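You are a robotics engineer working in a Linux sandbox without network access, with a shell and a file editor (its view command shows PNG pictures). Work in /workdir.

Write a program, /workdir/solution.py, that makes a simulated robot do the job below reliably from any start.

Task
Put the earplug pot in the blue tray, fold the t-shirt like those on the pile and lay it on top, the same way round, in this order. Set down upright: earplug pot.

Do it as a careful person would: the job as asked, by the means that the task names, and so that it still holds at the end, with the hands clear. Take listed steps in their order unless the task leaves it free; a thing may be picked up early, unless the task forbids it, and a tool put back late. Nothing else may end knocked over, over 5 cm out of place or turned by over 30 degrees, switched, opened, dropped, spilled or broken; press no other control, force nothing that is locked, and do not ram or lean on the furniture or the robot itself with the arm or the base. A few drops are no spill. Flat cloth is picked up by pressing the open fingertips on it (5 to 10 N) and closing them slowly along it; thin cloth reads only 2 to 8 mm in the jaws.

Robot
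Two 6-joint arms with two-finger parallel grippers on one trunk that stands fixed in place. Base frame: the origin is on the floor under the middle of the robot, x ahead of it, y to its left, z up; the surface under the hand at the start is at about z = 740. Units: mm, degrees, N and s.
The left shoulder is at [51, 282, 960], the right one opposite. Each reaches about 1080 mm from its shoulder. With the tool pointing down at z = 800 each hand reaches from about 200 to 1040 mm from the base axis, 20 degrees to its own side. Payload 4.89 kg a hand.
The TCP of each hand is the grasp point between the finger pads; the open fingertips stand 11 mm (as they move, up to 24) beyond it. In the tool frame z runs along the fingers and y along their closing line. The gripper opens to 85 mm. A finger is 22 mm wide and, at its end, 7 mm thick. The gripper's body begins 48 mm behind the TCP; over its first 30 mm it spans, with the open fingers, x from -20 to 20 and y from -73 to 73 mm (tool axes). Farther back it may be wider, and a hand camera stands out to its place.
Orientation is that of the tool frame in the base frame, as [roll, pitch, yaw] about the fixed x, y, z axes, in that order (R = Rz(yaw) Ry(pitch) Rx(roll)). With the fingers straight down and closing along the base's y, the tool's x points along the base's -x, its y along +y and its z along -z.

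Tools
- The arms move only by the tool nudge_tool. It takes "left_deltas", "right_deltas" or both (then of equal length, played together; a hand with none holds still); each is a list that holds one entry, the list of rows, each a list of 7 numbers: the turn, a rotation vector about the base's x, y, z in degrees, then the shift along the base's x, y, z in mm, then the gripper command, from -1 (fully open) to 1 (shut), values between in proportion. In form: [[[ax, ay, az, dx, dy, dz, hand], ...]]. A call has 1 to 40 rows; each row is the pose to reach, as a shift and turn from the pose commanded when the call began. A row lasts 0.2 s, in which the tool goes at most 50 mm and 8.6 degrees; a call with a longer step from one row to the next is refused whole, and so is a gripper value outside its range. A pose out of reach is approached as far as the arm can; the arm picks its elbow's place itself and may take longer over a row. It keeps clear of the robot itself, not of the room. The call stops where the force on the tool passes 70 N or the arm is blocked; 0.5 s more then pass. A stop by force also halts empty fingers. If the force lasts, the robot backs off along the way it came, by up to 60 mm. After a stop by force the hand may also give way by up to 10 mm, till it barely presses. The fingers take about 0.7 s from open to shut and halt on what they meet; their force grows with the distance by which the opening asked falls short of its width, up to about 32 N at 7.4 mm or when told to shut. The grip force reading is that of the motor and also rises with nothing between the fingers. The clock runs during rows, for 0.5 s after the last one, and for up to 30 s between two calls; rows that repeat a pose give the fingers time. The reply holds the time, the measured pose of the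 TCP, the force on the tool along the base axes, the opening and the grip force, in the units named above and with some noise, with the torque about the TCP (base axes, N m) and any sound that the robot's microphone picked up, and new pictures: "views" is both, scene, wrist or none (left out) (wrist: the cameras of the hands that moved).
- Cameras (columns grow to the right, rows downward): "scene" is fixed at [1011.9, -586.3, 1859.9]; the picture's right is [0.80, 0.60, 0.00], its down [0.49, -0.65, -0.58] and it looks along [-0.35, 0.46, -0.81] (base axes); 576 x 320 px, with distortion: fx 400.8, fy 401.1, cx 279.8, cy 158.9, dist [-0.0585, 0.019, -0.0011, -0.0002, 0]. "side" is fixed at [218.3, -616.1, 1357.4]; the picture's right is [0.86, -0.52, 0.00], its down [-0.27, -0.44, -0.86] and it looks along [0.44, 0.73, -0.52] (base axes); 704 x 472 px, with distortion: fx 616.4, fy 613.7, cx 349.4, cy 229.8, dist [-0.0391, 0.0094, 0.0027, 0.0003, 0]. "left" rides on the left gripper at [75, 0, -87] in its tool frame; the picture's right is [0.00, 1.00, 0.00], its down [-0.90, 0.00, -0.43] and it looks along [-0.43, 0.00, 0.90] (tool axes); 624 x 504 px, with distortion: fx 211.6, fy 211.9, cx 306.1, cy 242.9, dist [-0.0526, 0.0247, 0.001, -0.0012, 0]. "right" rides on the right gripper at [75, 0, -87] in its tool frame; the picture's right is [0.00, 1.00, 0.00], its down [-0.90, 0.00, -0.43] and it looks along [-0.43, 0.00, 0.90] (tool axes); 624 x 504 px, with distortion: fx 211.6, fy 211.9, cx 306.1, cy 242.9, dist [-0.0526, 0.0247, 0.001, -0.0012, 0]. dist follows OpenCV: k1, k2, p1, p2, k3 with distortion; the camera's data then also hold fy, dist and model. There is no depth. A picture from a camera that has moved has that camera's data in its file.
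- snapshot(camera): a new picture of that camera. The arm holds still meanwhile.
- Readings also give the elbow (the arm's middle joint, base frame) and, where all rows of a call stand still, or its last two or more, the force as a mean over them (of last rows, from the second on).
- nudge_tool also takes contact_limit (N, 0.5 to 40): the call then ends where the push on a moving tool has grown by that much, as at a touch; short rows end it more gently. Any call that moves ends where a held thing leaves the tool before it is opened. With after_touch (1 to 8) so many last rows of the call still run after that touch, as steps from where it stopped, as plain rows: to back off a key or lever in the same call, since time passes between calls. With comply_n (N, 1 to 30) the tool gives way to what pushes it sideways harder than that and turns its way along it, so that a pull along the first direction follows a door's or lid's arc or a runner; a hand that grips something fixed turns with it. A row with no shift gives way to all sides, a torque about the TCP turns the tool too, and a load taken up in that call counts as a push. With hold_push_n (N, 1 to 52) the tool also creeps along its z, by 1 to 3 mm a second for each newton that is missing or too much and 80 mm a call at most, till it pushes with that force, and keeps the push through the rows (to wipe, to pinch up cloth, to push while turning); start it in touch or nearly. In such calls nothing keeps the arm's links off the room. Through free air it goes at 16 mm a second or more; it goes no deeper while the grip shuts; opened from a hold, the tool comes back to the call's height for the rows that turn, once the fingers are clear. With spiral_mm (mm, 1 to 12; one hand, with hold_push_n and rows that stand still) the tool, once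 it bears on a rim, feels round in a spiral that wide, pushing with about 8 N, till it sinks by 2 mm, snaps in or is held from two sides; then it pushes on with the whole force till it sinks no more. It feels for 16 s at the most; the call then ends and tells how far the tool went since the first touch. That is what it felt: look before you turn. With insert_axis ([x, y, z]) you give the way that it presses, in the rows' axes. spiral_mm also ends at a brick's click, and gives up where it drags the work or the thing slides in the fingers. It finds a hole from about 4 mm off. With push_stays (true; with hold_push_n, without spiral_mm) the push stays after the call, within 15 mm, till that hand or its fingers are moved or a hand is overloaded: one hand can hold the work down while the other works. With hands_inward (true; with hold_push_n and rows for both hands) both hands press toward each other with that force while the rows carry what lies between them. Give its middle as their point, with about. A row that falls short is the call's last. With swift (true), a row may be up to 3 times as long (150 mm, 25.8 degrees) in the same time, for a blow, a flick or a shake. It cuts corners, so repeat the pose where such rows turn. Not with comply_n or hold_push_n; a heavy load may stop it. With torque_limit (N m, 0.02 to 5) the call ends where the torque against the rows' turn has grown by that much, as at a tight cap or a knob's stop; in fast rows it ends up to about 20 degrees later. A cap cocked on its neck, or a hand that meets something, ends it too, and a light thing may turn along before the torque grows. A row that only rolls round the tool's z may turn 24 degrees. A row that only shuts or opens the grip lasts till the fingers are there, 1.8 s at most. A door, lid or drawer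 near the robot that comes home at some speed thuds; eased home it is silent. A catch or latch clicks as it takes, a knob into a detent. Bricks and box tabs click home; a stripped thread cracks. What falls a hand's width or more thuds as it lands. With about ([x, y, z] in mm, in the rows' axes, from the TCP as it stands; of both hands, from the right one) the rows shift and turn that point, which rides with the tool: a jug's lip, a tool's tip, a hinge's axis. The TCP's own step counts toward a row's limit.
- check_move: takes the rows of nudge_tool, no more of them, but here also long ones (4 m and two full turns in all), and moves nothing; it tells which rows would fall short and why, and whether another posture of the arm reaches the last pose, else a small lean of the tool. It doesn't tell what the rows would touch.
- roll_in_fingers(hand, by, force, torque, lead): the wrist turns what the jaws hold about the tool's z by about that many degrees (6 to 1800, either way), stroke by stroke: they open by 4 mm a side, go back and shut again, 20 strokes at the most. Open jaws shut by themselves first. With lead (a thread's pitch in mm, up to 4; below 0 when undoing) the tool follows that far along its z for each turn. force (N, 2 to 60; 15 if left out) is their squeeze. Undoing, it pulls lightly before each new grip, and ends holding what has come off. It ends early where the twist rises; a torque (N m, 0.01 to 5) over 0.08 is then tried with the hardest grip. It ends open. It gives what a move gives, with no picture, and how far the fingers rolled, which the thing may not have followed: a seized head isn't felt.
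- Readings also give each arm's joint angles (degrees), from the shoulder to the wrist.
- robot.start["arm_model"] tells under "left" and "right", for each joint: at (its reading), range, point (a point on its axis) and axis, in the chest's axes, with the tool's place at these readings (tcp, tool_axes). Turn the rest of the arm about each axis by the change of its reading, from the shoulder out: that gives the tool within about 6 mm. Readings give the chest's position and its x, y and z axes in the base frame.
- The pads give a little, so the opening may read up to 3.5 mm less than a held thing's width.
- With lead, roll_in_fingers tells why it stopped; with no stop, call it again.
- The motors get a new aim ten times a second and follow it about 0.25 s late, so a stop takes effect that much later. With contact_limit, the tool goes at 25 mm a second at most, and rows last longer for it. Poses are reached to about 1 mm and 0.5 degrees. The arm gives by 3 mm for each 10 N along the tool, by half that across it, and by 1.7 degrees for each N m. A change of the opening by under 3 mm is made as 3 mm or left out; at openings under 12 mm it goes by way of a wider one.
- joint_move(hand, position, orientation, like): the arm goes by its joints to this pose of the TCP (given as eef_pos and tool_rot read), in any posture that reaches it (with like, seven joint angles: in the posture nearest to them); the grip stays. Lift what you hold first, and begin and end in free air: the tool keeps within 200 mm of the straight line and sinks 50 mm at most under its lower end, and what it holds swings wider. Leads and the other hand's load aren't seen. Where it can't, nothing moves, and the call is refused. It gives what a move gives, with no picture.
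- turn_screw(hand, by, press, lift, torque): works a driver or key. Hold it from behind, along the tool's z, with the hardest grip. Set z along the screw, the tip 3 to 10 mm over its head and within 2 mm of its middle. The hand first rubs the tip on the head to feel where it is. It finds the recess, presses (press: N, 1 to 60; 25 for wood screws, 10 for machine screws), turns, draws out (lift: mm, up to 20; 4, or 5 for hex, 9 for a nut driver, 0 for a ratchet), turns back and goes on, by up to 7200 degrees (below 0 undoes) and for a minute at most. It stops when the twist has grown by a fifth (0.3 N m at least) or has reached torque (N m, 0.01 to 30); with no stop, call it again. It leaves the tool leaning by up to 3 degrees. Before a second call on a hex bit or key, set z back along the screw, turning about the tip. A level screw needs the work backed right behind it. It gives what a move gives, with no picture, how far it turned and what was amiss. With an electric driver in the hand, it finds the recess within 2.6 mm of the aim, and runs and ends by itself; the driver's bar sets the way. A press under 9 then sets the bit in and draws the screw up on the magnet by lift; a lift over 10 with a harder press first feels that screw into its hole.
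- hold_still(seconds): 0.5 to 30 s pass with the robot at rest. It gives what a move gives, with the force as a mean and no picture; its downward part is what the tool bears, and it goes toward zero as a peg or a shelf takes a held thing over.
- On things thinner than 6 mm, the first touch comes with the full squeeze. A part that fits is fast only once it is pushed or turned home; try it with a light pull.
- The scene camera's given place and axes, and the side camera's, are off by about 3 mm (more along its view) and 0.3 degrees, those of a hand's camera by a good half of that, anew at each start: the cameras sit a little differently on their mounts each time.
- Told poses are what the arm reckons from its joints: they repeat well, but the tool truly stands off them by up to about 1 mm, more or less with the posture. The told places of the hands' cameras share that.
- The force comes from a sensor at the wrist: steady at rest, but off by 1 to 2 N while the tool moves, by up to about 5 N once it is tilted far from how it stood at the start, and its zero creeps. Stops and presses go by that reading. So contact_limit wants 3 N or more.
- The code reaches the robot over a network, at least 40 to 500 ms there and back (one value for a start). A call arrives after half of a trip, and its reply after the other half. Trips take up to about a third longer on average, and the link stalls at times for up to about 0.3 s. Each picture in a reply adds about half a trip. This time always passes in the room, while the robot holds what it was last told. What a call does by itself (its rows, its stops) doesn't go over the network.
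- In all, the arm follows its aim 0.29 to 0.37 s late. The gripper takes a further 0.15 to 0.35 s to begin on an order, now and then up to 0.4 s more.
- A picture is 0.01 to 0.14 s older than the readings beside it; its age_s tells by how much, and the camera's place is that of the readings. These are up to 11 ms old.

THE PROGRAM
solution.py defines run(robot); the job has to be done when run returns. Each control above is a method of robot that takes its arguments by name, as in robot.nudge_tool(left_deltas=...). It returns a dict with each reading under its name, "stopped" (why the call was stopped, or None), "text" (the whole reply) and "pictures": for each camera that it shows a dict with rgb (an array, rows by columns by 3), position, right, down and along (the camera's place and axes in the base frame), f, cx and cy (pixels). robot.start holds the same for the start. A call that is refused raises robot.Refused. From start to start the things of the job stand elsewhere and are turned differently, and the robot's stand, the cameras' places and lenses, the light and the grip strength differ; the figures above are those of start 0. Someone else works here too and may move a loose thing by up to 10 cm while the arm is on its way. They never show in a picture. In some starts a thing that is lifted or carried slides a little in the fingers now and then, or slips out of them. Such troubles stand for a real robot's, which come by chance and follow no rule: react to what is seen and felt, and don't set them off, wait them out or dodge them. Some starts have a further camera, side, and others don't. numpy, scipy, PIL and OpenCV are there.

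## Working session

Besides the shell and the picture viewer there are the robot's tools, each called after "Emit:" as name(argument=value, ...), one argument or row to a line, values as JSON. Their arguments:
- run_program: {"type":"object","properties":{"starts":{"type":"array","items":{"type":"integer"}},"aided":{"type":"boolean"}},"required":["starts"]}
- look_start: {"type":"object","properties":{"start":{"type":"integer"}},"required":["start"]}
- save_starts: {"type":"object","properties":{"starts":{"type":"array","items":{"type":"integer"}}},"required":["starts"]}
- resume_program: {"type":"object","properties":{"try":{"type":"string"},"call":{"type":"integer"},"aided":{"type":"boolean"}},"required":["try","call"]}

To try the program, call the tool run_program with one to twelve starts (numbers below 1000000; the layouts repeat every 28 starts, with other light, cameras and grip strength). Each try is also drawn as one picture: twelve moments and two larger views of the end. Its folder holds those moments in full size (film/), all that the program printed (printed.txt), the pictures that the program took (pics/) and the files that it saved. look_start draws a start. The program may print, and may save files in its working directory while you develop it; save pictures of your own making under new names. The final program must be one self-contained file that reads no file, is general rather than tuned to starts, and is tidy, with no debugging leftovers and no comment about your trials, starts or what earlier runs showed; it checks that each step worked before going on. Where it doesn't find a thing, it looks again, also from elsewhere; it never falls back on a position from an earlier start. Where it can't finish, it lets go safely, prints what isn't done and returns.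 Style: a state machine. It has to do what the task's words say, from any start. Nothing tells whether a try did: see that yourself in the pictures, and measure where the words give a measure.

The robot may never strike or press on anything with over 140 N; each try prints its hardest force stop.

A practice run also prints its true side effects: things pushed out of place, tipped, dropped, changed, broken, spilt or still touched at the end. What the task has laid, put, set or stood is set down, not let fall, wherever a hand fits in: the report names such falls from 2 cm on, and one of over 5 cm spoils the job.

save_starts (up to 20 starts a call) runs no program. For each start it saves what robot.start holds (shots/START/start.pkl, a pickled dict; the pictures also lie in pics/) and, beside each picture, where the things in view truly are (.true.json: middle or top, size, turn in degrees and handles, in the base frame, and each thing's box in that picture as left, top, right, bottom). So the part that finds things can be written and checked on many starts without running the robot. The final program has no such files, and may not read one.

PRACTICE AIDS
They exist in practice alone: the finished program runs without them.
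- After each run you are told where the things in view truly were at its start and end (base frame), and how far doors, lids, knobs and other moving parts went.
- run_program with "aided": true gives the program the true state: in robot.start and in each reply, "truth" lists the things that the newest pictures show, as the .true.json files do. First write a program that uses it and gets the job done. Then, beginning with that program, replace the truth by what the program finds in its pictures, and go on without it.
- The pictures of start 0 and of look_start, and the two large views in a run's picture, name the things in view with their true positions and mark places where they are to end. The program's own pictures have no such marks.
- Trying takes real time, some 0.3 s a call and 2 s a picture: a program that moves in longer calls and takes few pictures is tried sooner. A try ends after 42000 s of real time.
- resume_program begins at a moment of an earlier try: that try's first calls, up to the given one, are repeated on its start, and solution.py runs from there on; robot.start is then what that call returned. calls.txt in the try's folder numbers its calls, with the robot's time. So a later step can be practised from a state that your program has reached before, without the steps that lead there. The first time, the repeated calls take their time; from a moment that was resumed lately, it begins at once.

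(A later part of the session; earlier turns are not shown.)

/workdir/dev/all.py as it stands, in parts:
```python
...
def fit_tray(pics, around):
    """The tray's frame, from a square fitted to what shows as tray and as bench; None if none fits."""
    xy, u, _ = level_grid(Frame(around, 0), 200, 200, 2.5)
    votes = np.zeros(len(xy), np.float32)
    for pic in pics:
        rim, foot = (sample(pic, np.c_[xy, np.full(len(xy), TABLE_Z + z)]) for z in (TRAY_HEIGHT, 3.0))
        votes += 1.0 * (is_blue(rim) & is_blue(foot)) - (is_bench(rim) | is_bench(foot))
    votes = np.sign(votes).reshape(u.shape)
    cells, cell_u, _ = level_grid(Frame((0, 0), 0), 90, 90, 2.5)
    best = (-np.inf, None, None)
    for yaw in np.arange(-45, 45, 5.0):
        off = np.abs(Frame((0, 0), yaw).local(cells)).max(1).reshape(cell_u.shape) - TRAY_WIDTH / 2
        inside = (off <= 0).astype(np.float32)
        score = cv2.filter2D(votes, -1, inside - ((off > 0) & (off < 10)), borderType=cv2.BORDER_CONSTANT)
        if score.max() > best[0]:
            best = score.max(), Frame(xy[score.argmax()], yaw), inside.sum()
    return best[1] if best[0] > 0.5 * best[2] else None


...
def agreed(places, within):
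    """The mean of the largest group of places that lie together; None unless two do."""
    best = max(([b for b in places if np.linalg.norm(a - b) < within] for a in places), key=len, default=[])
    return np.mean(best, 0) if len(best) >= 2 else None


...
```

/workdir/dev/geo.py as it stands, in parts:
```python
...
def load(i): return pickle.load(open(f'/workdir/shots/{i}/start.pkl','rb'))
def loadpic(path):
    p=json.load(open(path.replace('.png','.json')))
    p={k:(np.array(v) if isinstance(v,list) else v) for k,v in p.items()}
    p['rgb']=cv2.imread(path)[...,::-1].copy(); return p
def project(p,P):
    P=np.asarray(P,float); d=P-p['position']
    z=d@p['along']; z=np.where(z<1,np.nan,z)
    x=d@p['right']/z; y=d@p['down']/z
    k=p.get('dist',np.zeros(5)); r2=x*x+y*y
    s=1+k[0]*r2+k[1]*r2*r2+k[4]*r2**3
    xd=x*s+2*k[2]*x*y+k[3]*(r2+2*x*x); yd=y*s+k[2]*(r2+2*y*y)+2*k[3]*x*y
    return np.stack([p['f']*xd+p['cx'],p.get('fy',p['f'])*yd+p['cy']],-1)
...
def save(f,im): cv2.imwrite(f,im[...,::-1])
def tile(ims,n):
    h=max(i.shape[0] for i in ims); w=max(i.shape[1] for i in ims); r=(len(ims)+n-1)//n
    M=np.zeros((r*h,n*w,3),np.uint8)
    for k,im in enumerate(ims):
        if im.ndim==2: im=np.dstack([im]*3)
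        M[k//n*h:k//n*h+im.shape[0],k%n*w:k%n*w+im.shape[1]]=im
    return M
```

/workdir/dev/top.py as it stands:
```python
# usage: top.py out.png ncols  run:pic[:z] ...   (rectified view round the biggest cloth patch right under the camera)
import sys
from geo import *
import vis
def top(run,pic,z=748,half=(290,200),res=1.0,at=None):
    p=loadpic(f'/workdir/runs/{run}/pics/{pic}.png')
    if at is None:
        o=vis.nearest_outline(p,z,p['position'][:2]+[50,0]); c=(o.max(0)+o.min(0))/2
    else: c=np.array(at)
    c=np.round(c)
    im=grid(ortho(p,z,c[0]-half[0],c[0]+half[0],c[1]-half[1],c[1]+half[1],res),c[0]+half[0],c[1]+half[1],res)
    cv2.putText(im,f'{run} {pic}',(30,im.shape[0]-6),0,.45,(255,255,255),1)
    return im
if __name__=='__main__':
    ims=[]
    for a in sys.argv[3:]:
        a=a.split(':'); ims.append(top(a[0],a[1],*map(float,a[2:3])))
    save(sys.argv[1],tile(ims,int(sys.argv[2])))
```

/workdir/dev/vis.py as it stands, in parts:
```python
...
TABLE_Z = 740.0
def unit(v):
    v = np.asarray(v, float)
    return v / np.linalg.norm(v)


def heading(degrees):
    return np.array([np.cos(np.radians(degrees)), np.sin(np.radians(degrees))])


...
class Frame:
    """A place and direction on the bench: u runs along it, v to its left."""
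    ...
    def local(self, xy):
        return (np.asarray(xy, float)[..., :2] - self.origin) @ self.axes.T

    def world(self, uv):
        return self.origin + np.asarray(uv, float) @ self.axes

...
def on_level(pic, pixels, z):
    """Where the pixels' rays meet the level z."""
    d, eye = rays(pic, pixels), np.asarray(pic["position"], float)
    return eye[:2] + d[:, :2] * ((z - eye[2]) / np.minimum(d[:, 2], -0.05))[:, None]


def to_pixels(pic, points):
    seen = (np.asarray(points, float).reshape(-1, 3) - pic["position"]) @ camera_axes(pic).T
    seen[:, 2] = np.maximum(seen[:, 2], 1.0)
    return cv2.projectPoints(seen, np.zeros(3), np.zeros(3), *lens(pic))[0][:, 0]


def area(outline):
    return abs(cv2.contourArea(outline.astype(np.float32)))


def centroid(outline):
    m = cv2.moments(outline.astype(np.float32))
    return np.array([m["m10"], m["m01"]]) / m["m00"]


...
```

View /workdir/runs/006_start1/film.png

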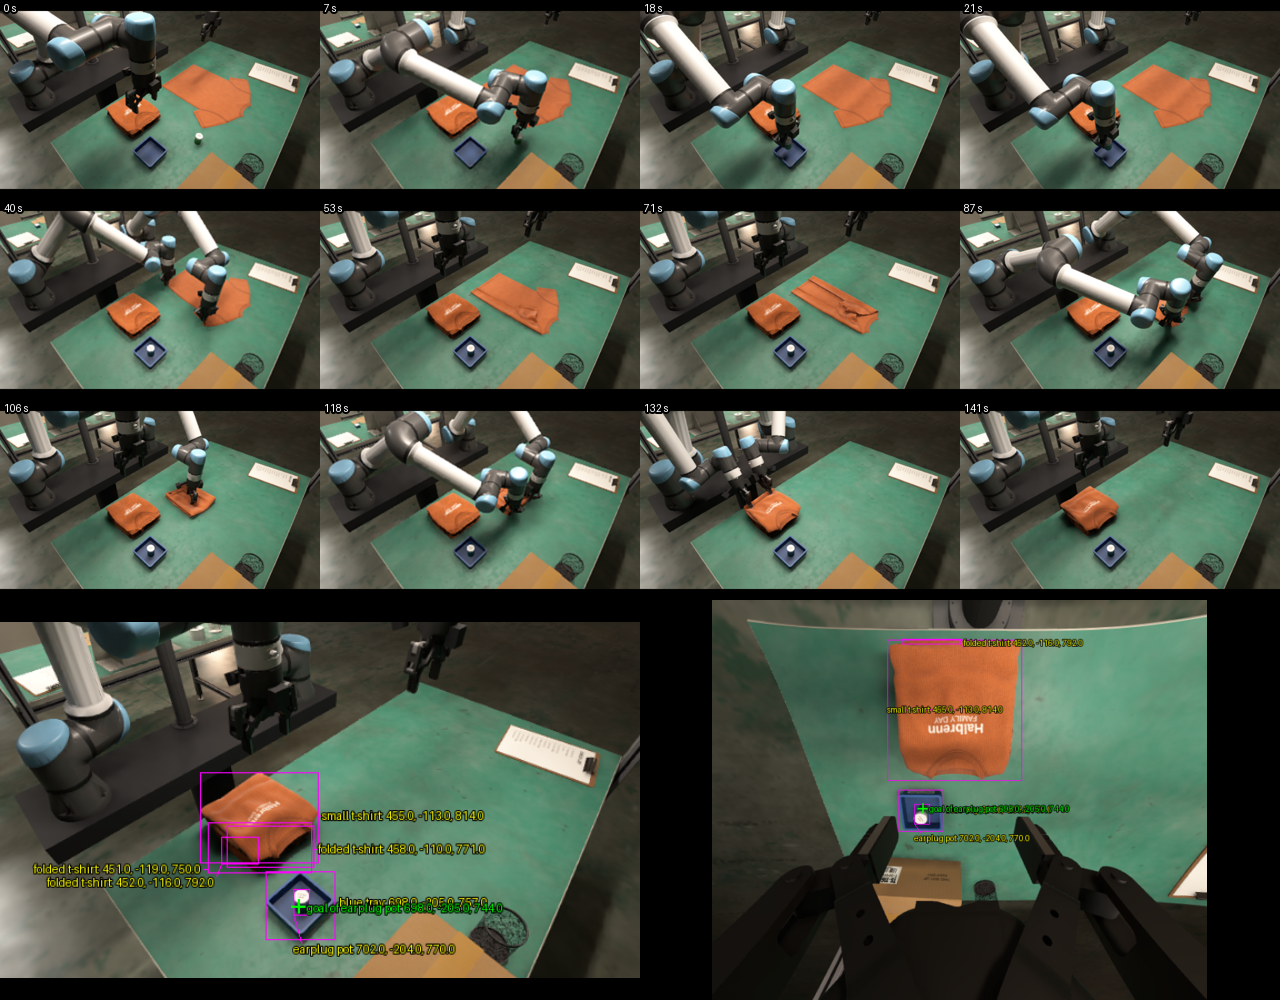

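```bash
cd /workdir; cat runs/006_start1/calls.txt | cut -c1-150; ls runs/006_start1/pics | grep png | tr '\n' ' '; ls runs/006_start1/film; ls runs/006_start4/pics | grep png | tr '\n' ' '
```

```text
1 2.0 s nudge_tool
2 6.0 s nudge_tool
3 7.3 s nudge_tool
4 10.4 s nudge_tool
5 13.3 s nudge_tool
6 16.3 s nudge_tool
7 17.8 s nudge_tool
8 19.4 s nudge_tool
9 21.0 s nudge_tool
10 22.8 s nudge_tool
11 25.8 s nudge_tool
12 29.2 s nudge_tool
13 32.0 s nudge_tool
14 35.9 s nudge_tool
15 39.6 s nudge_tool
16 42.9 s nudge_tool
17 46.8 s nudge_tool
18 50.0 s nudge_tool
19 53.0 s nudge_tool
20 57.3 s nudge_tool
21 60.9 s nudge_tool
22 65.0 s nudge_tool
23 68.3 s nudge_tool
24 71.5 s nudge_tool
25 75.8 s nudge_tool
26 79.4 s nudge_tool
27 81.7 s nudge_tool
28 86.7 s nudge_tool
29 90.0 s nudge_tool
30 93.6 s nudge_tool
31 98.7 s nudge_tool
32 105.5 s nudge_tool
33 108.9 s nudge_tool
34 113.4 s nudge_tool
35 117.6 s nudge_tool
36 120.9 s nudge_tool
37 126.6 s nudge_tool
38 131.6 s nudge_tool
39 137.0 s nudge_tool
40 140.4 s nudge_tool
000_left.png 000_right.png 000_scene.png 000_side.png 001_left.png 001_right.png 001_scene.png 002_right.png 008_right.png 008_scene.png 009_right.png 009_scene.png 010_right.png 010_scene.png 011_right.png 011_scene.png 014_right.png 016_left.png 016_right.png 016_scene.png 018_left.png 018_right.png 021_left.png 021_right.png 021_scene.png 023_left.png 023_right.png 023_scene.png 025_left.png 025_right.png 027_left.png 027_right.png 027_scene.png 029_left.png 029_right.png 029_scene.png 031_left.png 031_right.png 034_left.png 034_right.png 034_scene.png 036_left.png 036_right.png 036_scene.png 039_left.png 039_scene.png 040_left.png 040_right.png 040_scene.png 042_left.png 042_right.png 044_left.png 044_right.png 044_scene.png 045_left.png 045_right.png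 045_scene.png 046_left.png 046_right.png 046_scene.png 048_left.png 048_right.png 048_scene.png 00_0s.png
01_7s.png
02_18s.png
03_21s.png
04_40s.png
05_53s.png
06_71s.png
07_87s.png
08_106s.png
09_118s.png
10_132s.png
11_141s.png
000_left.png 000_right.png 000_scene.png 000_side.png 001_left.png 001_right.png 001_scene.png 002_right.png 007_right.png 007_scene.png 010_right.png 012_left.png 012_right.png 012_scene.png 014_left.png 014_right.png 017_left.png 017_right.png 017_scene.png 019_left.png 019_right.png 019_scene.png 021_left.png 021_right.png 023_left.png 023_right.png 023_scene.png 025_left.png 025_right.png 025_scene.png 027_left.png 027_right.png 030_left.png 030_right.png 030_scene.png 032_left.png 032_right.png 032_scene.png 035_left.png 035_scene.png 036_left.png 036_right.png 036_scene.png 038_left.png 038_right.png 040_left.png 040_right.png 040_scene.png 041_left.png 041_right.png 041_scene.png 042_left.png 042_right.png 042_scene.png 044_left.png 044_right.png 044_scene.png 
```

```bash
cd /workdir/dev; python3 - <<'E'
from geo import *
import glob
ims=[]
for s in (13,0,8,10,1,4):
    f=sorted(glob.glob(f'/workdir/runs/006_start{s}/pics/*_right.png'))
    f=[x for x in f if '000_' not in x][1]
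    print(f); ims.append(cv2.imread(f)[...,::-1])
save('o.png',tile(ims,3))
E
```

```text
/workdir/runs/006_start13/pics/002_right.png
/workdir/runs/006_start0/pics/002_right.png
/workdir/runs/006_start8/pics/002_right.png
/workdir/runs/006_start10/pics/002_right.png
/workdir/runs/006_start1/pics/002_right.png
/workdir/runs/006_start4/pics/002_right.png
```

View /workdir/dev/o.png

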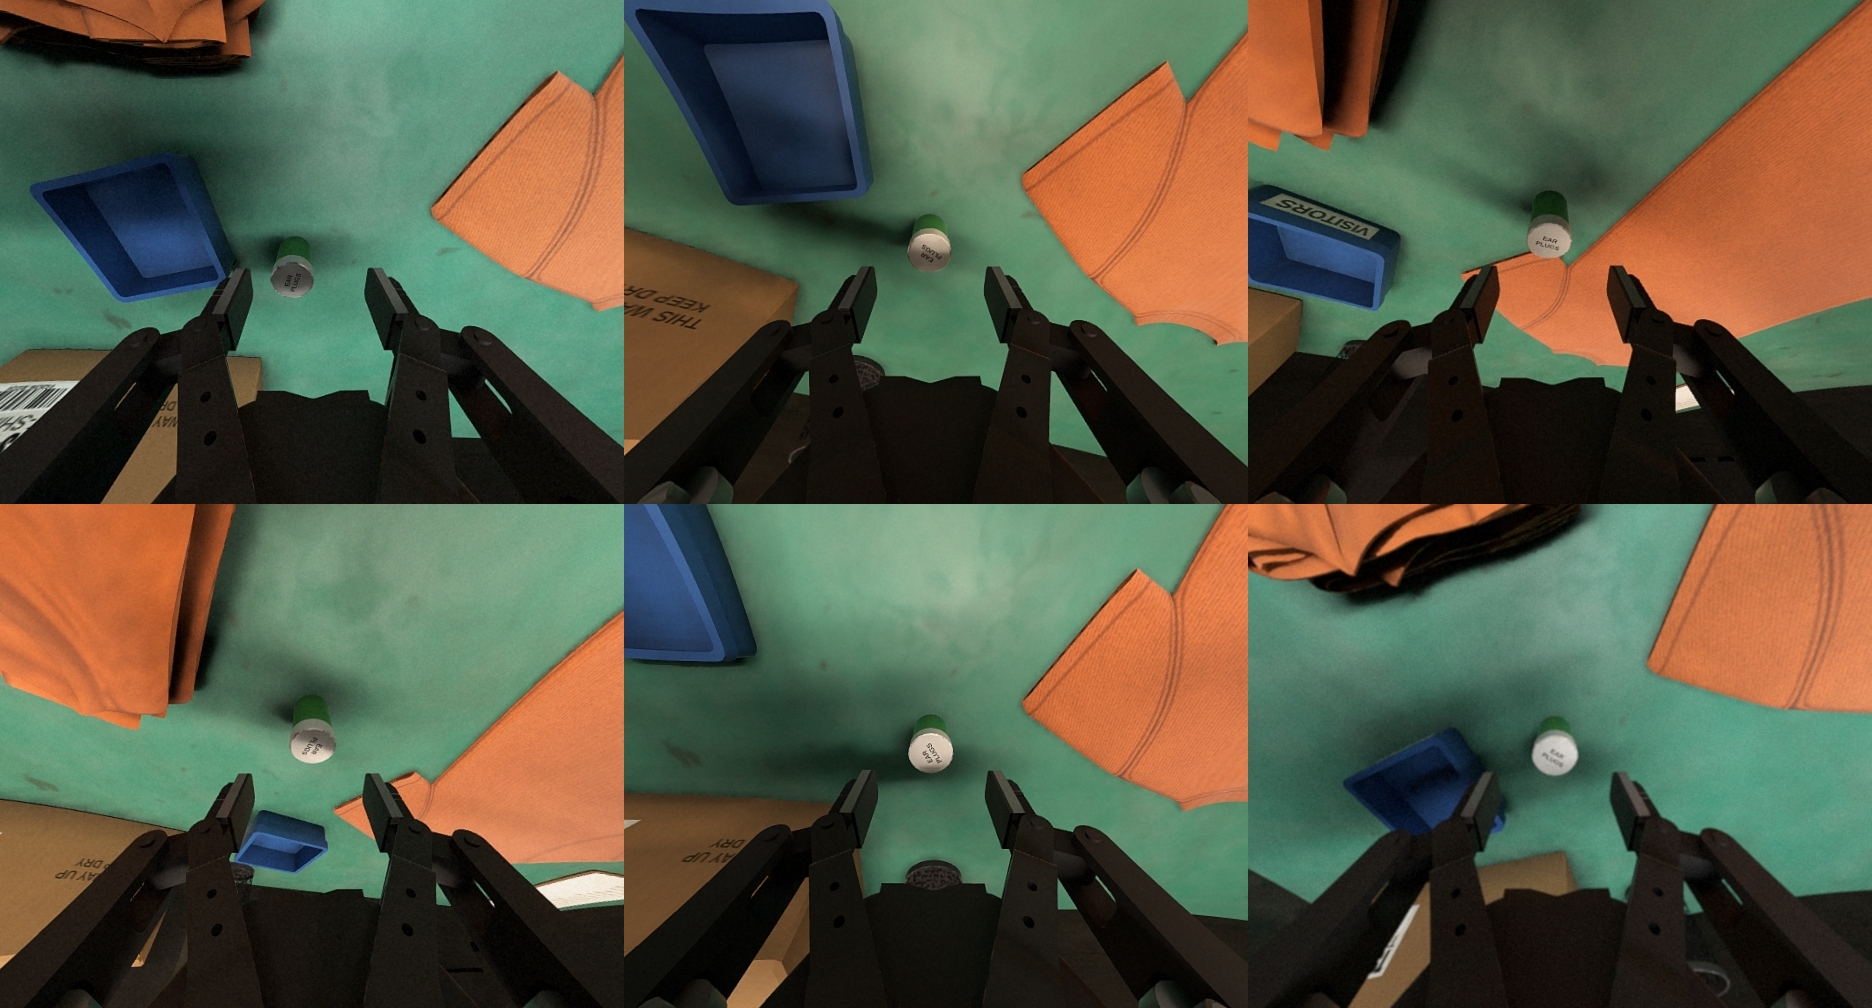

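```bash
cd /workdir/dev; python3 top.py o.png 4 006_start1:021_left:744 006_start1:029_left 006_start1:036_left:752 006_start1:040_left:752 006_start4:019_left:744 006_start4:025_left 006_start4:032_left:752 006_start1:048_right:812 2>&1 | tail -3; python3 - <<'E'
from geo import *
ims=[cv2.imread(f'/workdir/runs/006_start1/pics/{n}.png')[...,::-1] for n in ('044_scene','045_scene','046_scene','048_scene','039_scene','034_scene')]
ims=[cv2.resize(i,None,fx=1.1,fy=1.1,interpolation=cv2.INTER_CUBIC) for i in ims]
save('o2.png',tile(ims,3))
E
```

```text
(no output)
```

View /workdir/dev/o.png

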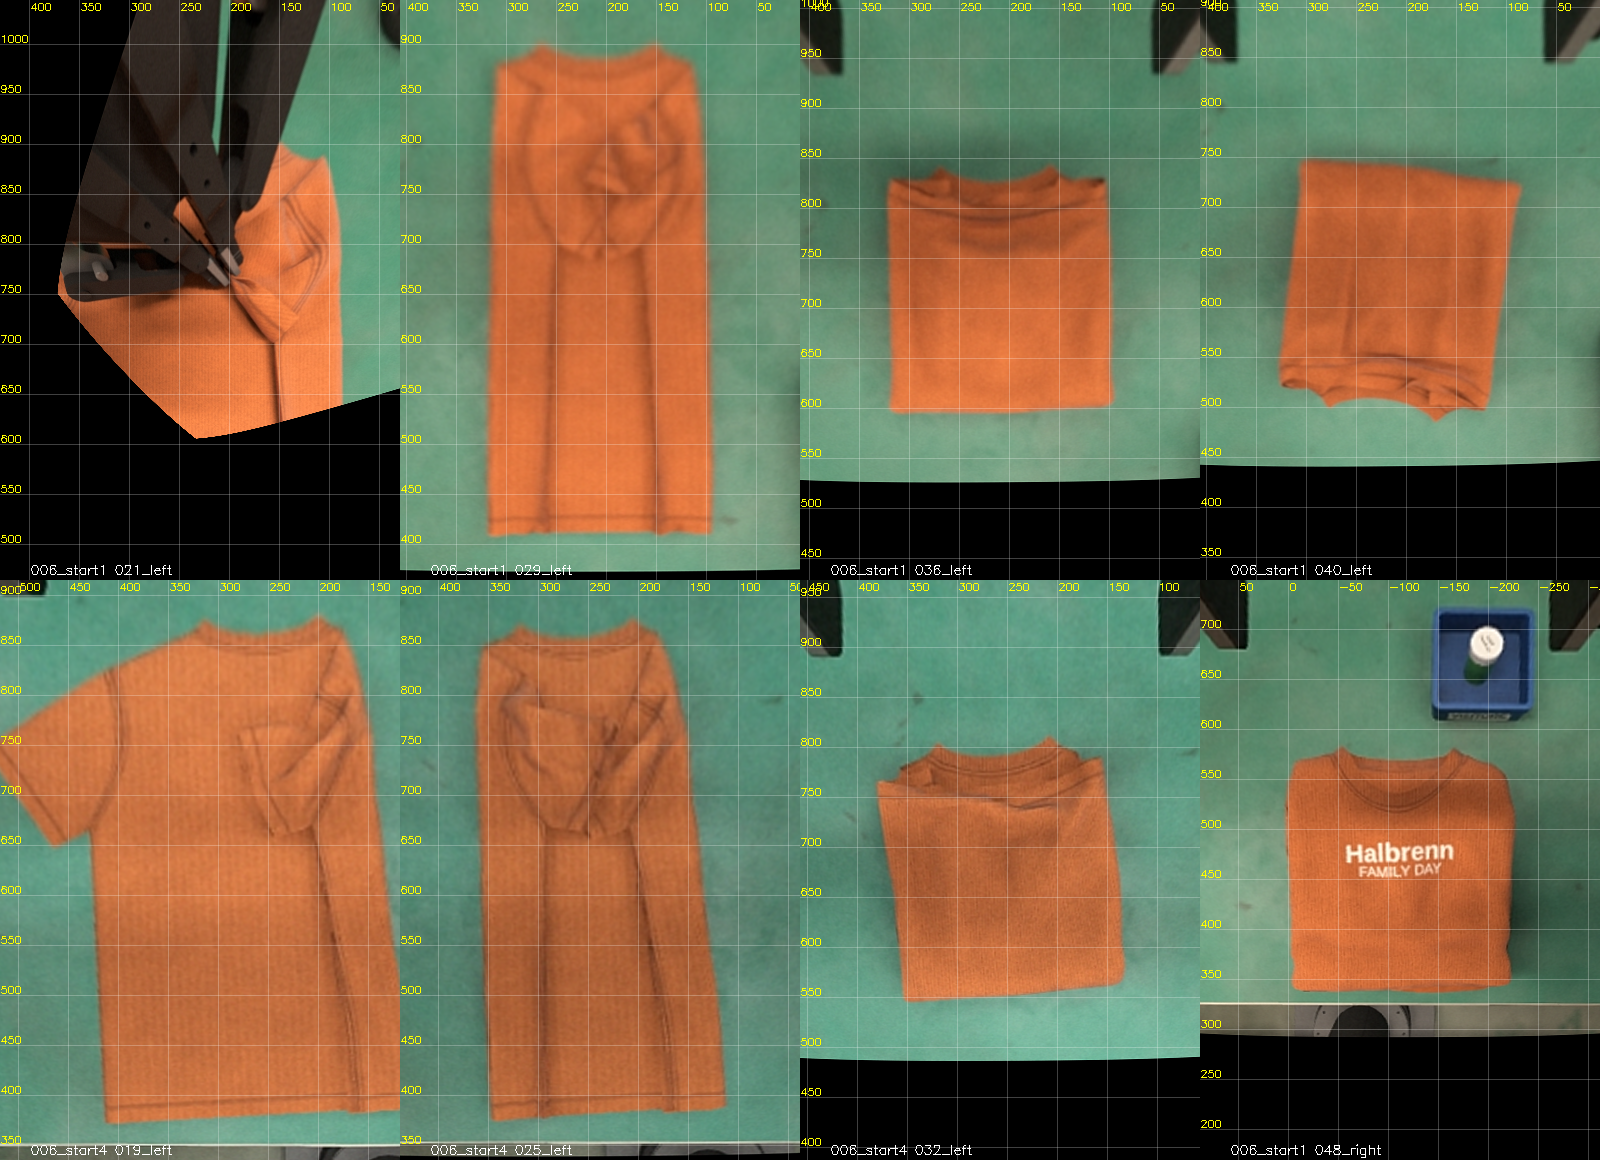

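View /workdir/dev/o2.png

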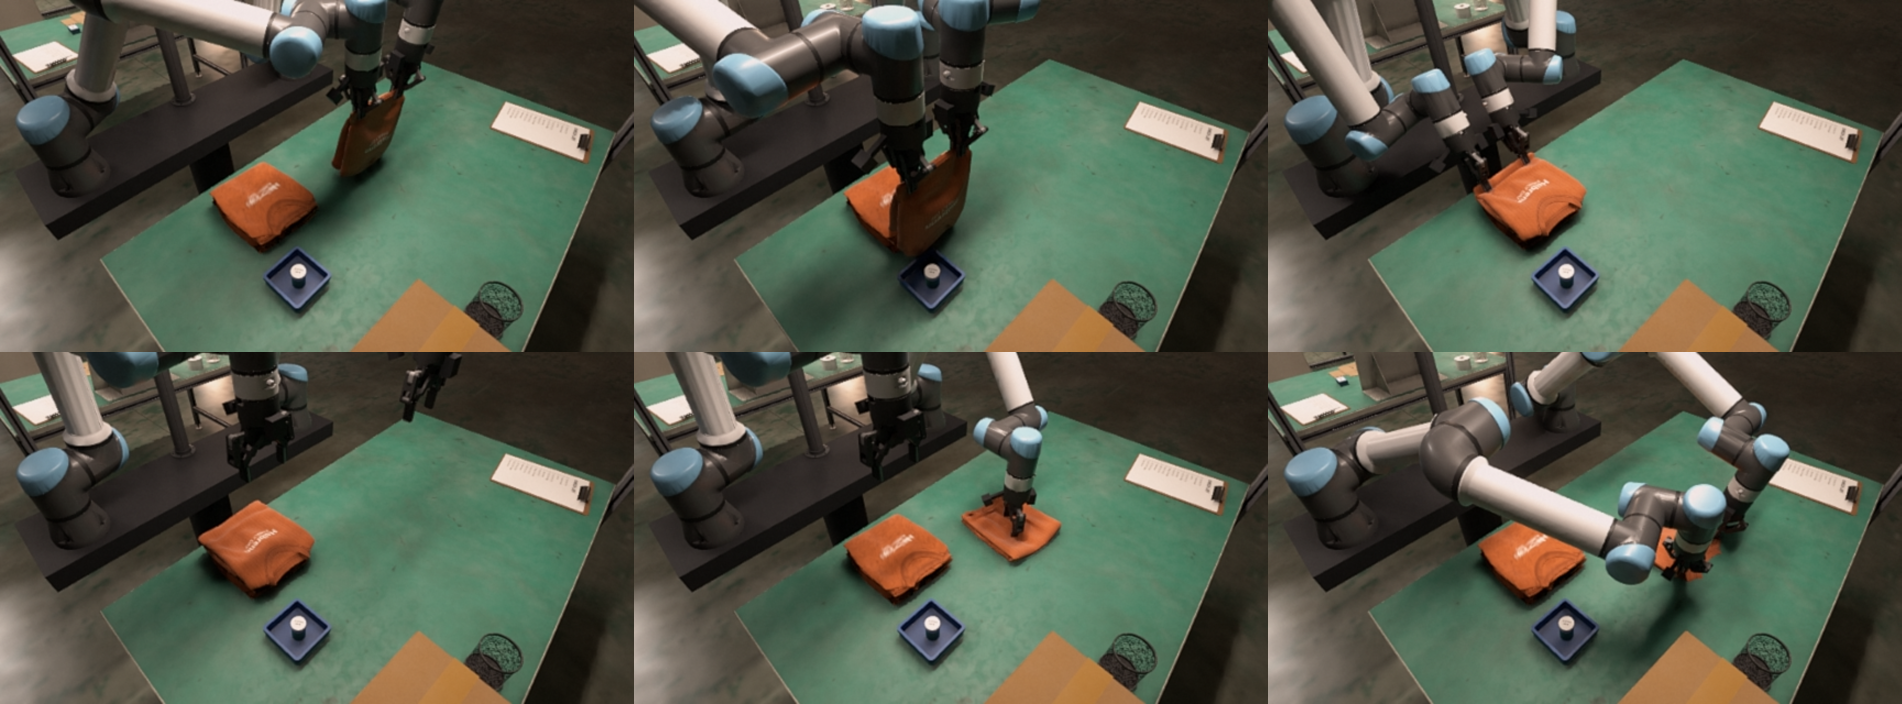

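```bash
cd /workdir/dev; python3 - <<'E'
from geo import *
import vis
P={13:(882,-260),0:(800,-77),8:(739,54),10:(686,-187),1:(820,-6),4:(803,-99)}
ims=[]
for s,xy in P.items():
    p=loadpic(f'/workdir/runs/006_start{s}/pics/002_right.png')
    c=project(p,[*xy,780]).astype(int)
    im=cv2.resize(p['rgb'][c[1]-45:c[1]+45,c[0]-45:c[0]+45],None,fx=3,fy=3,interpolation=cv2.INTER_CUBIC)
    toward=vis.unit(p['position'][:2]-xy)
    for r,z,col in ((17,792,(255,0,0)),(17,782,(0,0,255)),(16,740,(255,255,0))):
        q=(project(p,[[*(xy+r*vis.heading(a)),z] for a in range(0,360,20)])-c+45.5)*3
        for k in q: cv2.circle(im,tuple(np.round(k).astype(int)),1,col,-1)
    ims.append(im)
    b=cv2.GaussianBlur(p['rgb'],(0,0),1)
    def col(P): q=np.round(project(p,P)).astype(int); return b[q[1],q[0]].tolist()
    print(s,'top',col([xy[0],xy[1]+12,792]),'band',col([*(xy+17*toward),787]),'body',col([*(xy+16*toward),765]),col([*(xy+16*toward),748]),'bench',col([xy[0]-20,xy[1]+40,740]),col([*(xy+30*toward),740]))
M=tile(ims,6)
r=[cv2.imread(f'/workdir/runs/006_start{s}/pics/{n}_right.png')[...,::-1] for s,n in ((1,'008'),(1,'009'),(1,'014'),(4,'007'))]
r=tile([cv2.resize(i,None,fx=.65,fy=.65,interpolation=cv2.INTER_AREA) for i in r],4)
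w=min(M.shape[1],r.shape[1]); save('o.png',np.vstack([M[:,:w],r[:,:w]]))
E
```

```text
13 top [81, 144, 119] band [112, 123, 112] body [67, 68, 63] [65, 65, 60] bench [57, 92, 76] [25, 61, 30]
0 top [89, 80, 66] band [141, 133, 105] body [45, 87, 38] [39, 74, 35] bench [97, 137, 104] [89, 122, 92]
8 top [179, 167, 145] band [82, 82, 67] body [15, 39, 13] [14, 36, 13] bench [77, 98, 75] [51, 69, 52]
10 top [188, 174, 158] band [112, 114, 99] body [31, 65, 26] [24, 53, 20] bench [71, 102, 80] [57, 79, 62]
1 top [196, 179, 161] band [216, 200, 182] body [46, 84, 43] [37, 75, 36] bench [83, 125, 98] [74, 105, 83]
4 top [209, 207, 201] band [158, 158, 149] body [42, 87, 45] [37, 77, 41] bench [84, 131, 112] [66, 108, 92]
```

View /workdir/dev/o.png

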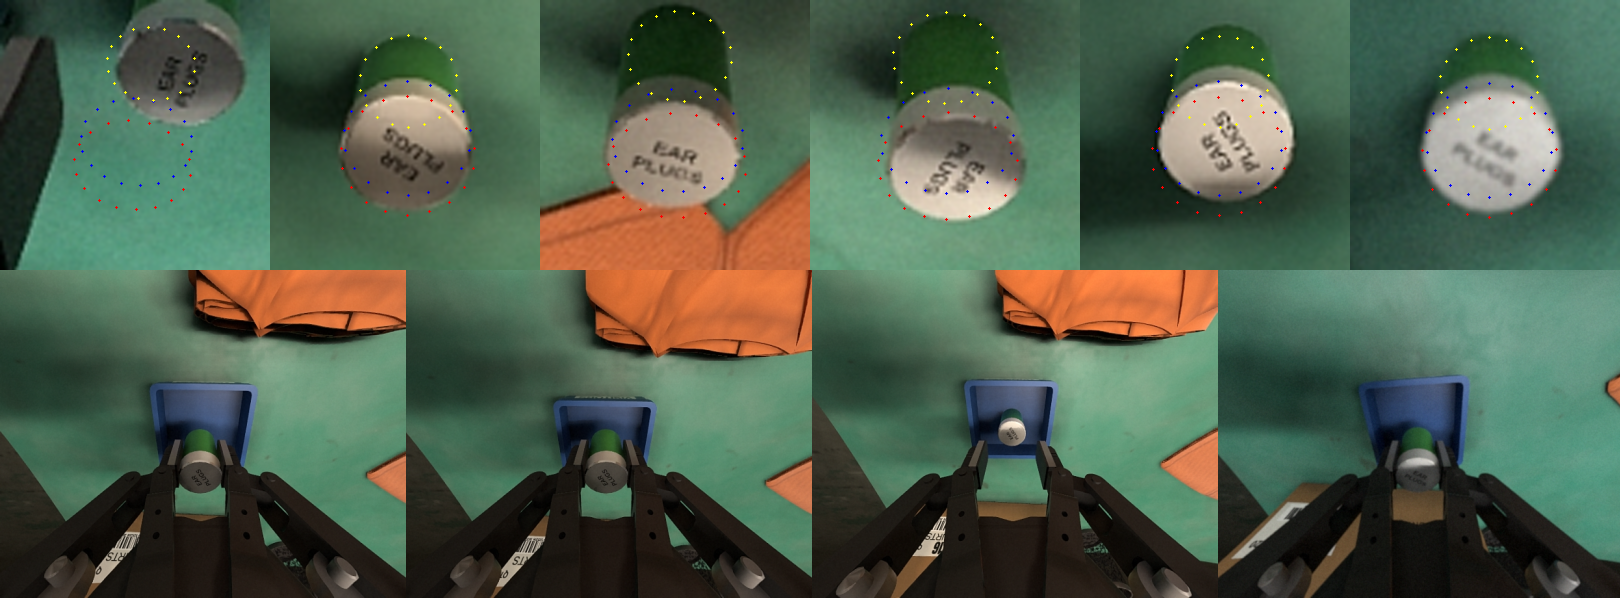

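```bash
cd /workdir/dev; cat > crop.py <<'E'
import sys
from geo import *
def crop(run,pic,P,r,size=420):
    p=loadpic(f'/workdir/runs/{run}/pics/{pic}.png')
    # virtual camera looking straight at P, upright
    e=p['position']; a=np.array(P,float)-e; d=np.linalg.norm(a); a/=d
    rt=np.cross(a,[0,0,1.]); rt/=np.linalg.norm(rt); dn=np.cross(a,rt)
    g=np.linspace(-r,r,size); X,Y=np.meshgrid(g,g[size//6:-size//6])
    uv=np.nan_to_num(project(p,np.array(P)+X[...,None]*rt+Y[...,None]*dn),nan=-10).astype(np.float32)
    im=cv2.remap(p['rgb'],uv[...,0],uv[...,1],cv2.INTER_CUBIC)
    cv2.putText(im,f'{run} {pic}',(4,12),0,.4,(255,255,255),1); return im
E
python3 - <<'E'
from crop import *
R='006_start1';S='006_start4'
ims=[crop(R,'023_scene',(780,170,750),170),crop(R,'023_right',(780,170,750),170),crop(R,'029_scene',(780,200,750),170),crop(R,'029_right',(780,200,750),170),
crop(S,'019_scene',(760,220,750),170),crop(S,'019_right',(760,220,750),170),crop(S,'025_scene',(760,250,750),170),crop(S,'025_right',(760,250,750),170),
crop(R,'036_scene',(715,209,750),190),crop(R,'040_scene',(620,209,750),190),crop(R,'048_scene',(455,-113,800),190),crop(R,'048_left',(455,-113,800),190)]
save('o.png',tile(ims,4))
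E
```

```text
(no output)
```

View /workdir/dev/o.png

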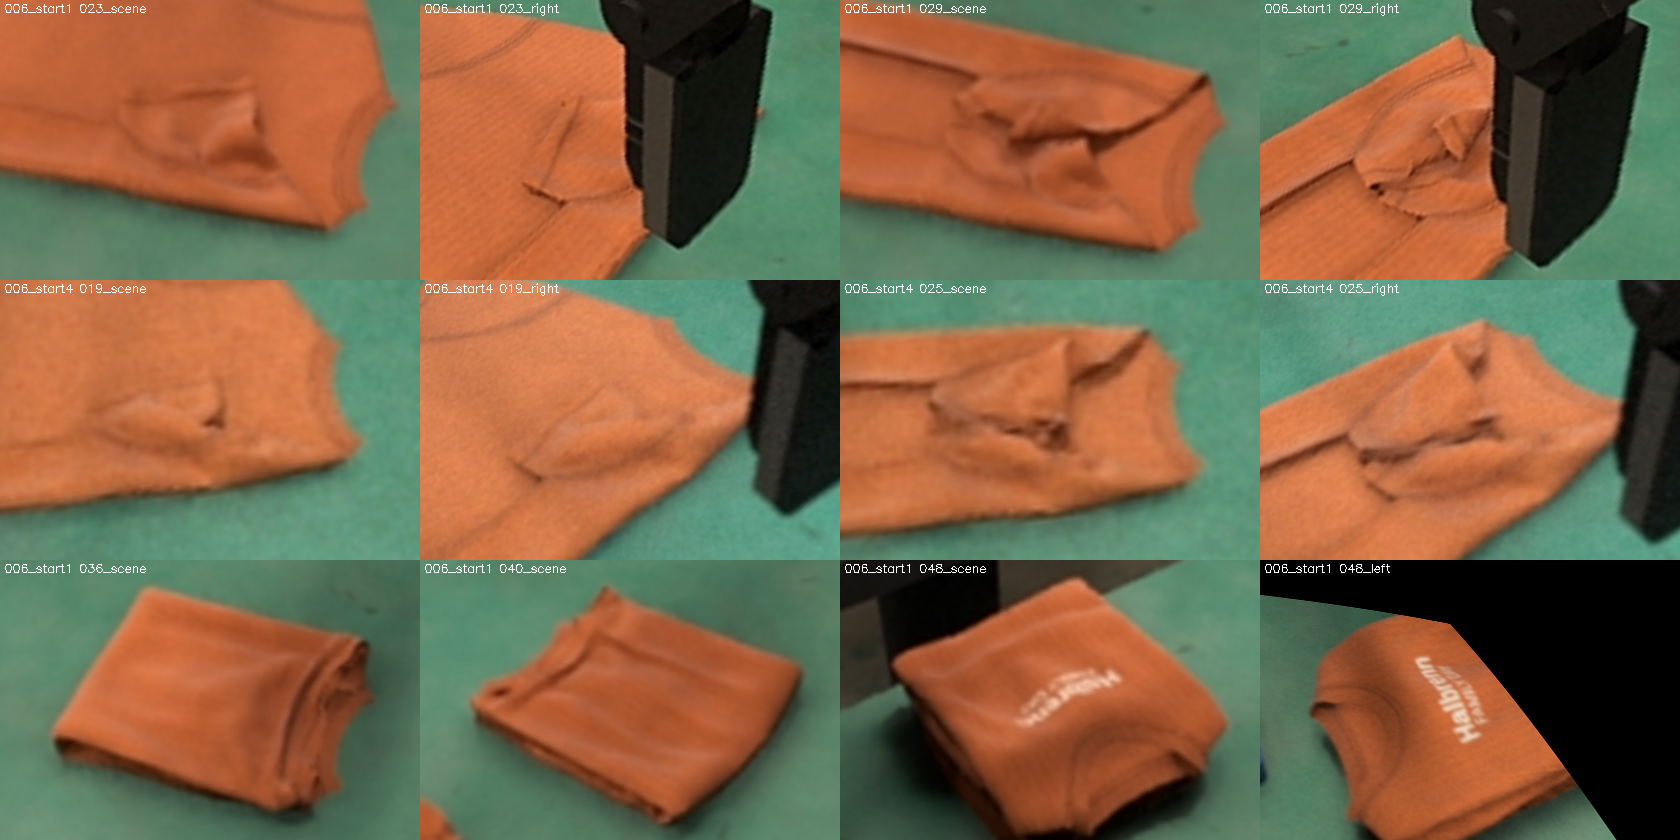

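```bash
cd /workdir/dev; cp vis2.py vis2_old.py; cat > vis2.py <<'E'


POT_WIDTH, POT_HEIGHT, LID_HEIGHT = 33.0, 52.0, 10.0
TRAY_WIDTH, TRAY_HEIGHT, TRAY_FLOOR = 108.0, 35.0, 4.0


def patches(mask, least):
    contours = cv2.findContours(mask.astype(np.uint8), cv2.RETR_EXTERNAL, cv2.CHAIN_APPROX_NONE)[0]
    return [c[:, 0].astype(float) for c in contours if cv2.contourArea(c) >= least]


def at_border(pic, contour):
    rows, columns = pic["rgb"].shape[:2]
    return contour.min() < 1.5 or contour[:, 0].max() > columns - 2.5 or contour[:, 1].max() > rows - 2.5


def over_bench(xy):
    return 200 < xy[0] < 1200 and abs(xy[1]) < 900


def level_grid(frame, half_u, half_v, step):
    u, v = np.meshgrid(np.arange(-half_u, half_u + 0.1, step), np.arange(-half_v, half_v + 0.1, step), indexing="ij")
    return frame.world(np.c_[u.ravel(), v.ravel()]), u, v


def sample(pic, image, xy, z):
    """What an image, laid over the picture, shows at places of the level z."""
    at = to_pixels(pic, np.c_[xy, np.full(len(xy), z)]).astype(np.float32).reshape(1, -1, 2)
    return cv2.remap(image.astype(np.float32), at, None, cv2.INTER_LINEAR)[0]


def colours(pic):
    """Masks of a picture's pixels by hue, which shade hardly changes."""
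    red, green, blue = cv2.split(cv2.GaussianBlur(pic["rgb"].astype(np.float32), (0, 0), 0.7) + 1)
    greenish = (green > 1.15 * red + 5) & (green > blue + 2)
    bench_hue = np.median((green / blue)[greenish]) if greenish.any() else 1.25
    body = (green > 1.35 * red + 4) & (green > 1.28 * bench_hue * blue + 2)
    tray = (blue > 1.12 * green + 3) & (blue > 1.3 * red + 3)
    dark = (green < 55) & ~body & ~tray
    lid = (red > 0.87 * green) & (red < 1.25 * green) & (blue > 0.7 * green) & (blue < 1.12 * green) & ~dark
    return dict(bench=greenish & ~body, body=body, tray=tray, dark=dark, lid=lid)


def agreed(places, within):
    """The mean of the largest group of places that lie together; None unless two do."""
    best = max(([b for b in places if np.linalg.norm(a - b) < within] for a in places), key=len, default=[])
    return np.mean(best, 0) if len(best) >= 2 else None


def fit_tray(pics, around):
    """The tray's frame, from a square fitted to what shows as tray and as bench; None if none fits."""
    xy, u, _ = level_grid(Frame(around, 0), 200, 200, 2.5)
    votes = np.zeros(len(xy), np.float32)
    for pic in pics:
        masks = colours(pic)
        blue, bench = ([sample(pic, masks[name], xy, TABLE_Z + z) > 0.5 for z in (TRAY_HEIGHT, 3.0)]
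                       for name in ("tray", "bench"))
        votes += 1.0 * (blue[0] & blue[1]) - (bench[0] | bench[1])
    votes = np.sign(votes).reshape(u.shape)
    cells, cell_u, _ = level_grid(Frame((0, 0), 0), 90, 90, 2.5)
    best = (-np.inf, None, None)
    for yaw in np.arange(-45, 45, 5.0):
        off = np.abs(Frame((0, 0), yaw).local(cells)).max(1).reshape(cell_u.shape) - TRAY_WIDTH / 2
        inside = (off <= 0).astype(np.float32)
        score = cv2.filter2D(votes, -1, inside - ((off > 0) & (off < 10)), borderType=cv2.BORDER_CONSTANT)
        if score.max() > best[0]:
            best = score.max(), Frame(xy[score.argmax()], yaw), inside.sum()
    return best[1] if best[0] > 0.5 * best[2] else None


def find_tray(pics):
    """The tray's frame, from the blue patches of its size; None if it isn't seen."""
    seen = []
    for pic in pics:
        for contour in patches(colours(pic)["tray"], 100):
            plan = on_level(pic, cv2.convexHull(contour.astype(np.float32))[:, 0], TABLE_Z + TRAY_HEIGHT / 2)
            if 0.4 < area(plan) / TRAY_WIDTH ** 2 < 2.6 and over_bench(centroid(plan)):
                seen.append(centroid(plan))
    seen.sort(key=lambda a: -sum(np.linalg.norm(a - b) < 45 for b in seen))
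    return next(filter(None, (fit_tray(pics, place) for place in seen[:3])), None)


class Pot:
    """The pot's place; lying is the bearing from its foot to its lid, or None while it stands."""

    def __init__(self, xy, lying=None):
        self.xy, self.lying = np.array(xy, float), lying

    def silhouettes(self, pic):
        """The pixel outlines of body and lid, the farther one first."""
        if self.lying is None:
            middle, axes = np.r_[self.xy, TABLE_Z + POT_HEIGHT / 2], np.eye(3)
        else:
            middle = np.r_[self.xy, TABLE_Z + POT_WIDTH / 2]
            axes = np.array([[0, 0, 1], [*heading(self.lying + 90), 0], [*heading(self.lying), 0]])
        ring = POT_WIDTH / 2 * heading(np.arange(0, 360, 30)).T @ axes[:2]
        levels = np.array([0, POT_HEIGHT - LID_HEIGHT, POT_HEIGHT]) - POT_HEIGHT / 2
        pixels = to_pixels(pic, middle + levels[:, None, None] * axes[2] + ring).astype(np.float32)
        parts = [("body", cv2.convexHull(pixels[:24])[:, 0]), ("lid", cv2.convexHull(pixels[12:])[:, 0])]
        return parts if (pic["position"] - middle) @ axes[2] > levels[1] else parts[::-1]

    def match(self, pic, masks):
        """How many pixels speak for this pose less those against it, and the share of body and lid that shows."""
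        parts = self.silhouettes(pic)
        corners = np.vstack([outline for _, outline in parts])
        low, high = np.floor(corners.min(0)).astype(int) - 3, np.ceil(corners.max(0)).astype(int) + 4
        if low.min() < 0 or (high > pic["rgb"].shape[1::-1]).any():
            return -np.inf, 0.0
        window = np.s_[low[1]:high[1], low[0]:high[0]]
        drawn = np.zeros((high - low)[::-1], np.uint8)
        for name, outline in parts:
            cv2.fillConvexPoly(drawn, np.round((outline - low) * 8).astype(np.int32), 1 + (name == "lid"), shift=3)
        hits = [masks[name][window][drawn == k] for k, name in ((1, "body"), (2, "lid"))]
        spilt = masks["lid"][window][(drawn == 0) & (cv2.dilate(drawn, np.ones((7, 7), np.uint8)) > 0)]
        score = sum(2 * h.sum() - h.size for h in hits) + masks["dark"][window][drawn > 0].sum() - spilt.sum()
        return float(score), min(h.sum() / (h.size + 3) for h in hits)

    def fitted(self, pic, masks):
        pot, best = self, self.match(pic, masks)
        for step in (8, 8, 4, 4, 2, 1):
            moves = [Pot(pot.xy + step * heading(a), pot.lying) for a in range(0, 360, 60)]
            if pot.lying is not None:
                moves += [Pot(pot.xy, pot.lying + 2 * step * sign) for sign in (1, -1)]
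            for move in moves:
                match = move.match(pic, masks)
                if match > best:
                    pot, best = move, match
        return best, pot


def find_pot(pics):
    """The pot as the picture that shows it best has it; None if it isn't seen."""
    found = []
    for pic in pics:
        masks = colours(pic)
        near_lid = cv2.dilate(masks["lid"].astype(np.uint8), np.ones((9, 9), np.uint8)) > 0
        for contour in sorted(patches(masks["body"], 8), key=area)[-6:]:
            xy = on_level(pic, centroid(contour), TABLE_Z + POT_WIDTH / 2)[0]
            if over_bench(xy) and near_lid[tuple(contour[:, ::-1].astype(int).T)].any():
                lying = max((Pot(xy + 5 * heading(a), a) for a in range(0, 360, 20)), key=lambda p: p.match(pic, masks))
                (score, shown), pot = max((p.fitted(pic, masks) for p in (Pot(xy), lying)), key=lambda fit: fit[0])
                if score > 20 and shown > 0.3:
                    found.append((score, pot))
    return max(found, key=lambda fit: fit[0])[1] if found else None
E
cat > t_pot.py <<'E'
import glob,json,time,sys
from geo import *
exec(open('vis.py').read()+open('vis2.py').read())
for i in range(14):
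    T={}
    for f in glob.glob(f'/workdir/shots/{i}/pics/*.true.json'):
        for t in json.load(open(f))['things']: T[t['name']]=t
    pics=load(i)['pictures']; t0=time.process_time(); out=[]
    for c,p in pics.items():
        q=find_pot([p]); out.append(f"{c}:"+('-' if q is None else f"{np.round(q.xy-T['earplug pot']['centre'][:2]).astype(int)}{'' if q.lying is None else 'L'}"))
    t1=time.process_time(); tr=find_tray(list(pics.values()))
    print(i,*out,'tray',tr and np.round(tr.origin-T['tray']['top'][:2]),round(t1-t0,2),round(time.process_time()-t1,2))
for s,xy in {13:(882,-260),0:(800,-77),8:(739,54),10:(686,-187),1:(820,-6),4:(803,-99)}.items():
    q=find_pot([loadpic(f'/workdir/runs/006_start{s}/pics/002_right.png')]); print(s,q and (np.round(q.xy-xy,1),q.lying))
for s,n,xy in ((1,'014',(702,-204)),(4,'010',(819,-235)),(1,'016',(702,-204)),(4,'012',(819,-235))):
    q=find_pot([loadpic(f'/workdir/runs/006_start{s}/pics/{n}_right.png')]); print(s,n,q and (np.round(q.xy-xy,1),q.lying))
for s,n,xy in ((1,'008',(698,-205)),(1,'009',(698,-205)),(1,'010',(698,-205)),(1,'011',(698,-205)),(4,'007',(819,-235))):
    P=[loadpic(f'/workdir/runs/006_start{s}/pics/{n}_{c}.png') for c in ('right','scene')]
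    print(s,n,[t and np.round(t.origin-xy) for t in (fit_tray(P[:1],xy),fit_tray(P,xy))])
E
python3 t_pot.py
```

```text
0 scene:[-5  3] right:[-2  2] left:[-4  0] side:[-3 -6] tray [-1. -1.] 0.1 0.17
1 scene:[5 3] right:[-1  4] left:[-8 10] side:[ 1 -5] tray [-1. -1.] 0.06 0.16
2 scene:[-2 -3] right:[2 3] left:[-5  7] side:[-5  3] tray [1. 2.] 0.06 0.16
3 scene:[-13  -3] right:[-4  2] left:[0 8] side:[-1  0] tray [2. 6.] 0.06 0.16
4 scene:[-4  2] right:[-1  1] left:[-2  1] side:[ 4 -3] tray [ 2. -1.] 0.06 0.15
5 scene:[5 7] right:[3 2] left:- side:[-1  0] tray [1. 3.] 0.05 0.16
6 scene:[1 6] right:- left:[-5  6] side:[0 1] tray [1. 1.] 0.07 0.16
7 scene:[-5 -2] right:[-1 -3] left:[ 2 -2] side:[-6  2] tray [ 1. -2.] 0.07 0.16
8 scene:[-6  4] right:- left:[-3  5] side:[-1  3] tray [-2. -0.] 0.05 0.15
9 scene:[ 0 -5] right:[-4 -3] left:[-5  4] side:[ 3 -1] tray [-0. -1.] 0.06 0.16
10 scene:[ 5 -2] right:[1 2] left:[-1  0] side:[ 4 -4] tray [6. 0.] 0.06 0.16
11 scene:[1 4] right:[ 2 -1] left:[-1  0] side:[-4 -5] tray [3. 0.] 0.06 0.16
12 scene:[-9 -8] right:[ 2 -1] left:[2 5] side:[0 4] tray [ 2. -1.] 0.07 0.18
13 scene:[0 2] right:[-3  3] left:[-2 -1] side:[0 1] tray [ 0. -0.] 0.06 0.16
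13 (array([-32.1,  14.9]), None)
0 (array([-1. , -0.7]), None)
8 (array([-2. , -2.6]), None)
10 (array([0., 2.]), None)
1 (array([-3.5,  2.1]), None)
4 (array([-1. ,  1.2]), None)
1 014 None
4 010 None
1 016 None
4 012 None
1 008 [array([-8.,  2.]), array([-2.,  2.])]
1 009 [array([-5.,  2.]), array([-2.,  2.])]
1 010 [array([-5.,  2.]), array([-2.,  2.])]
1 011 [array([-8.,  2.]), array([0., 2.])]
4 007 [array([-2.,  2.]), array([-2.,  2.])]
```

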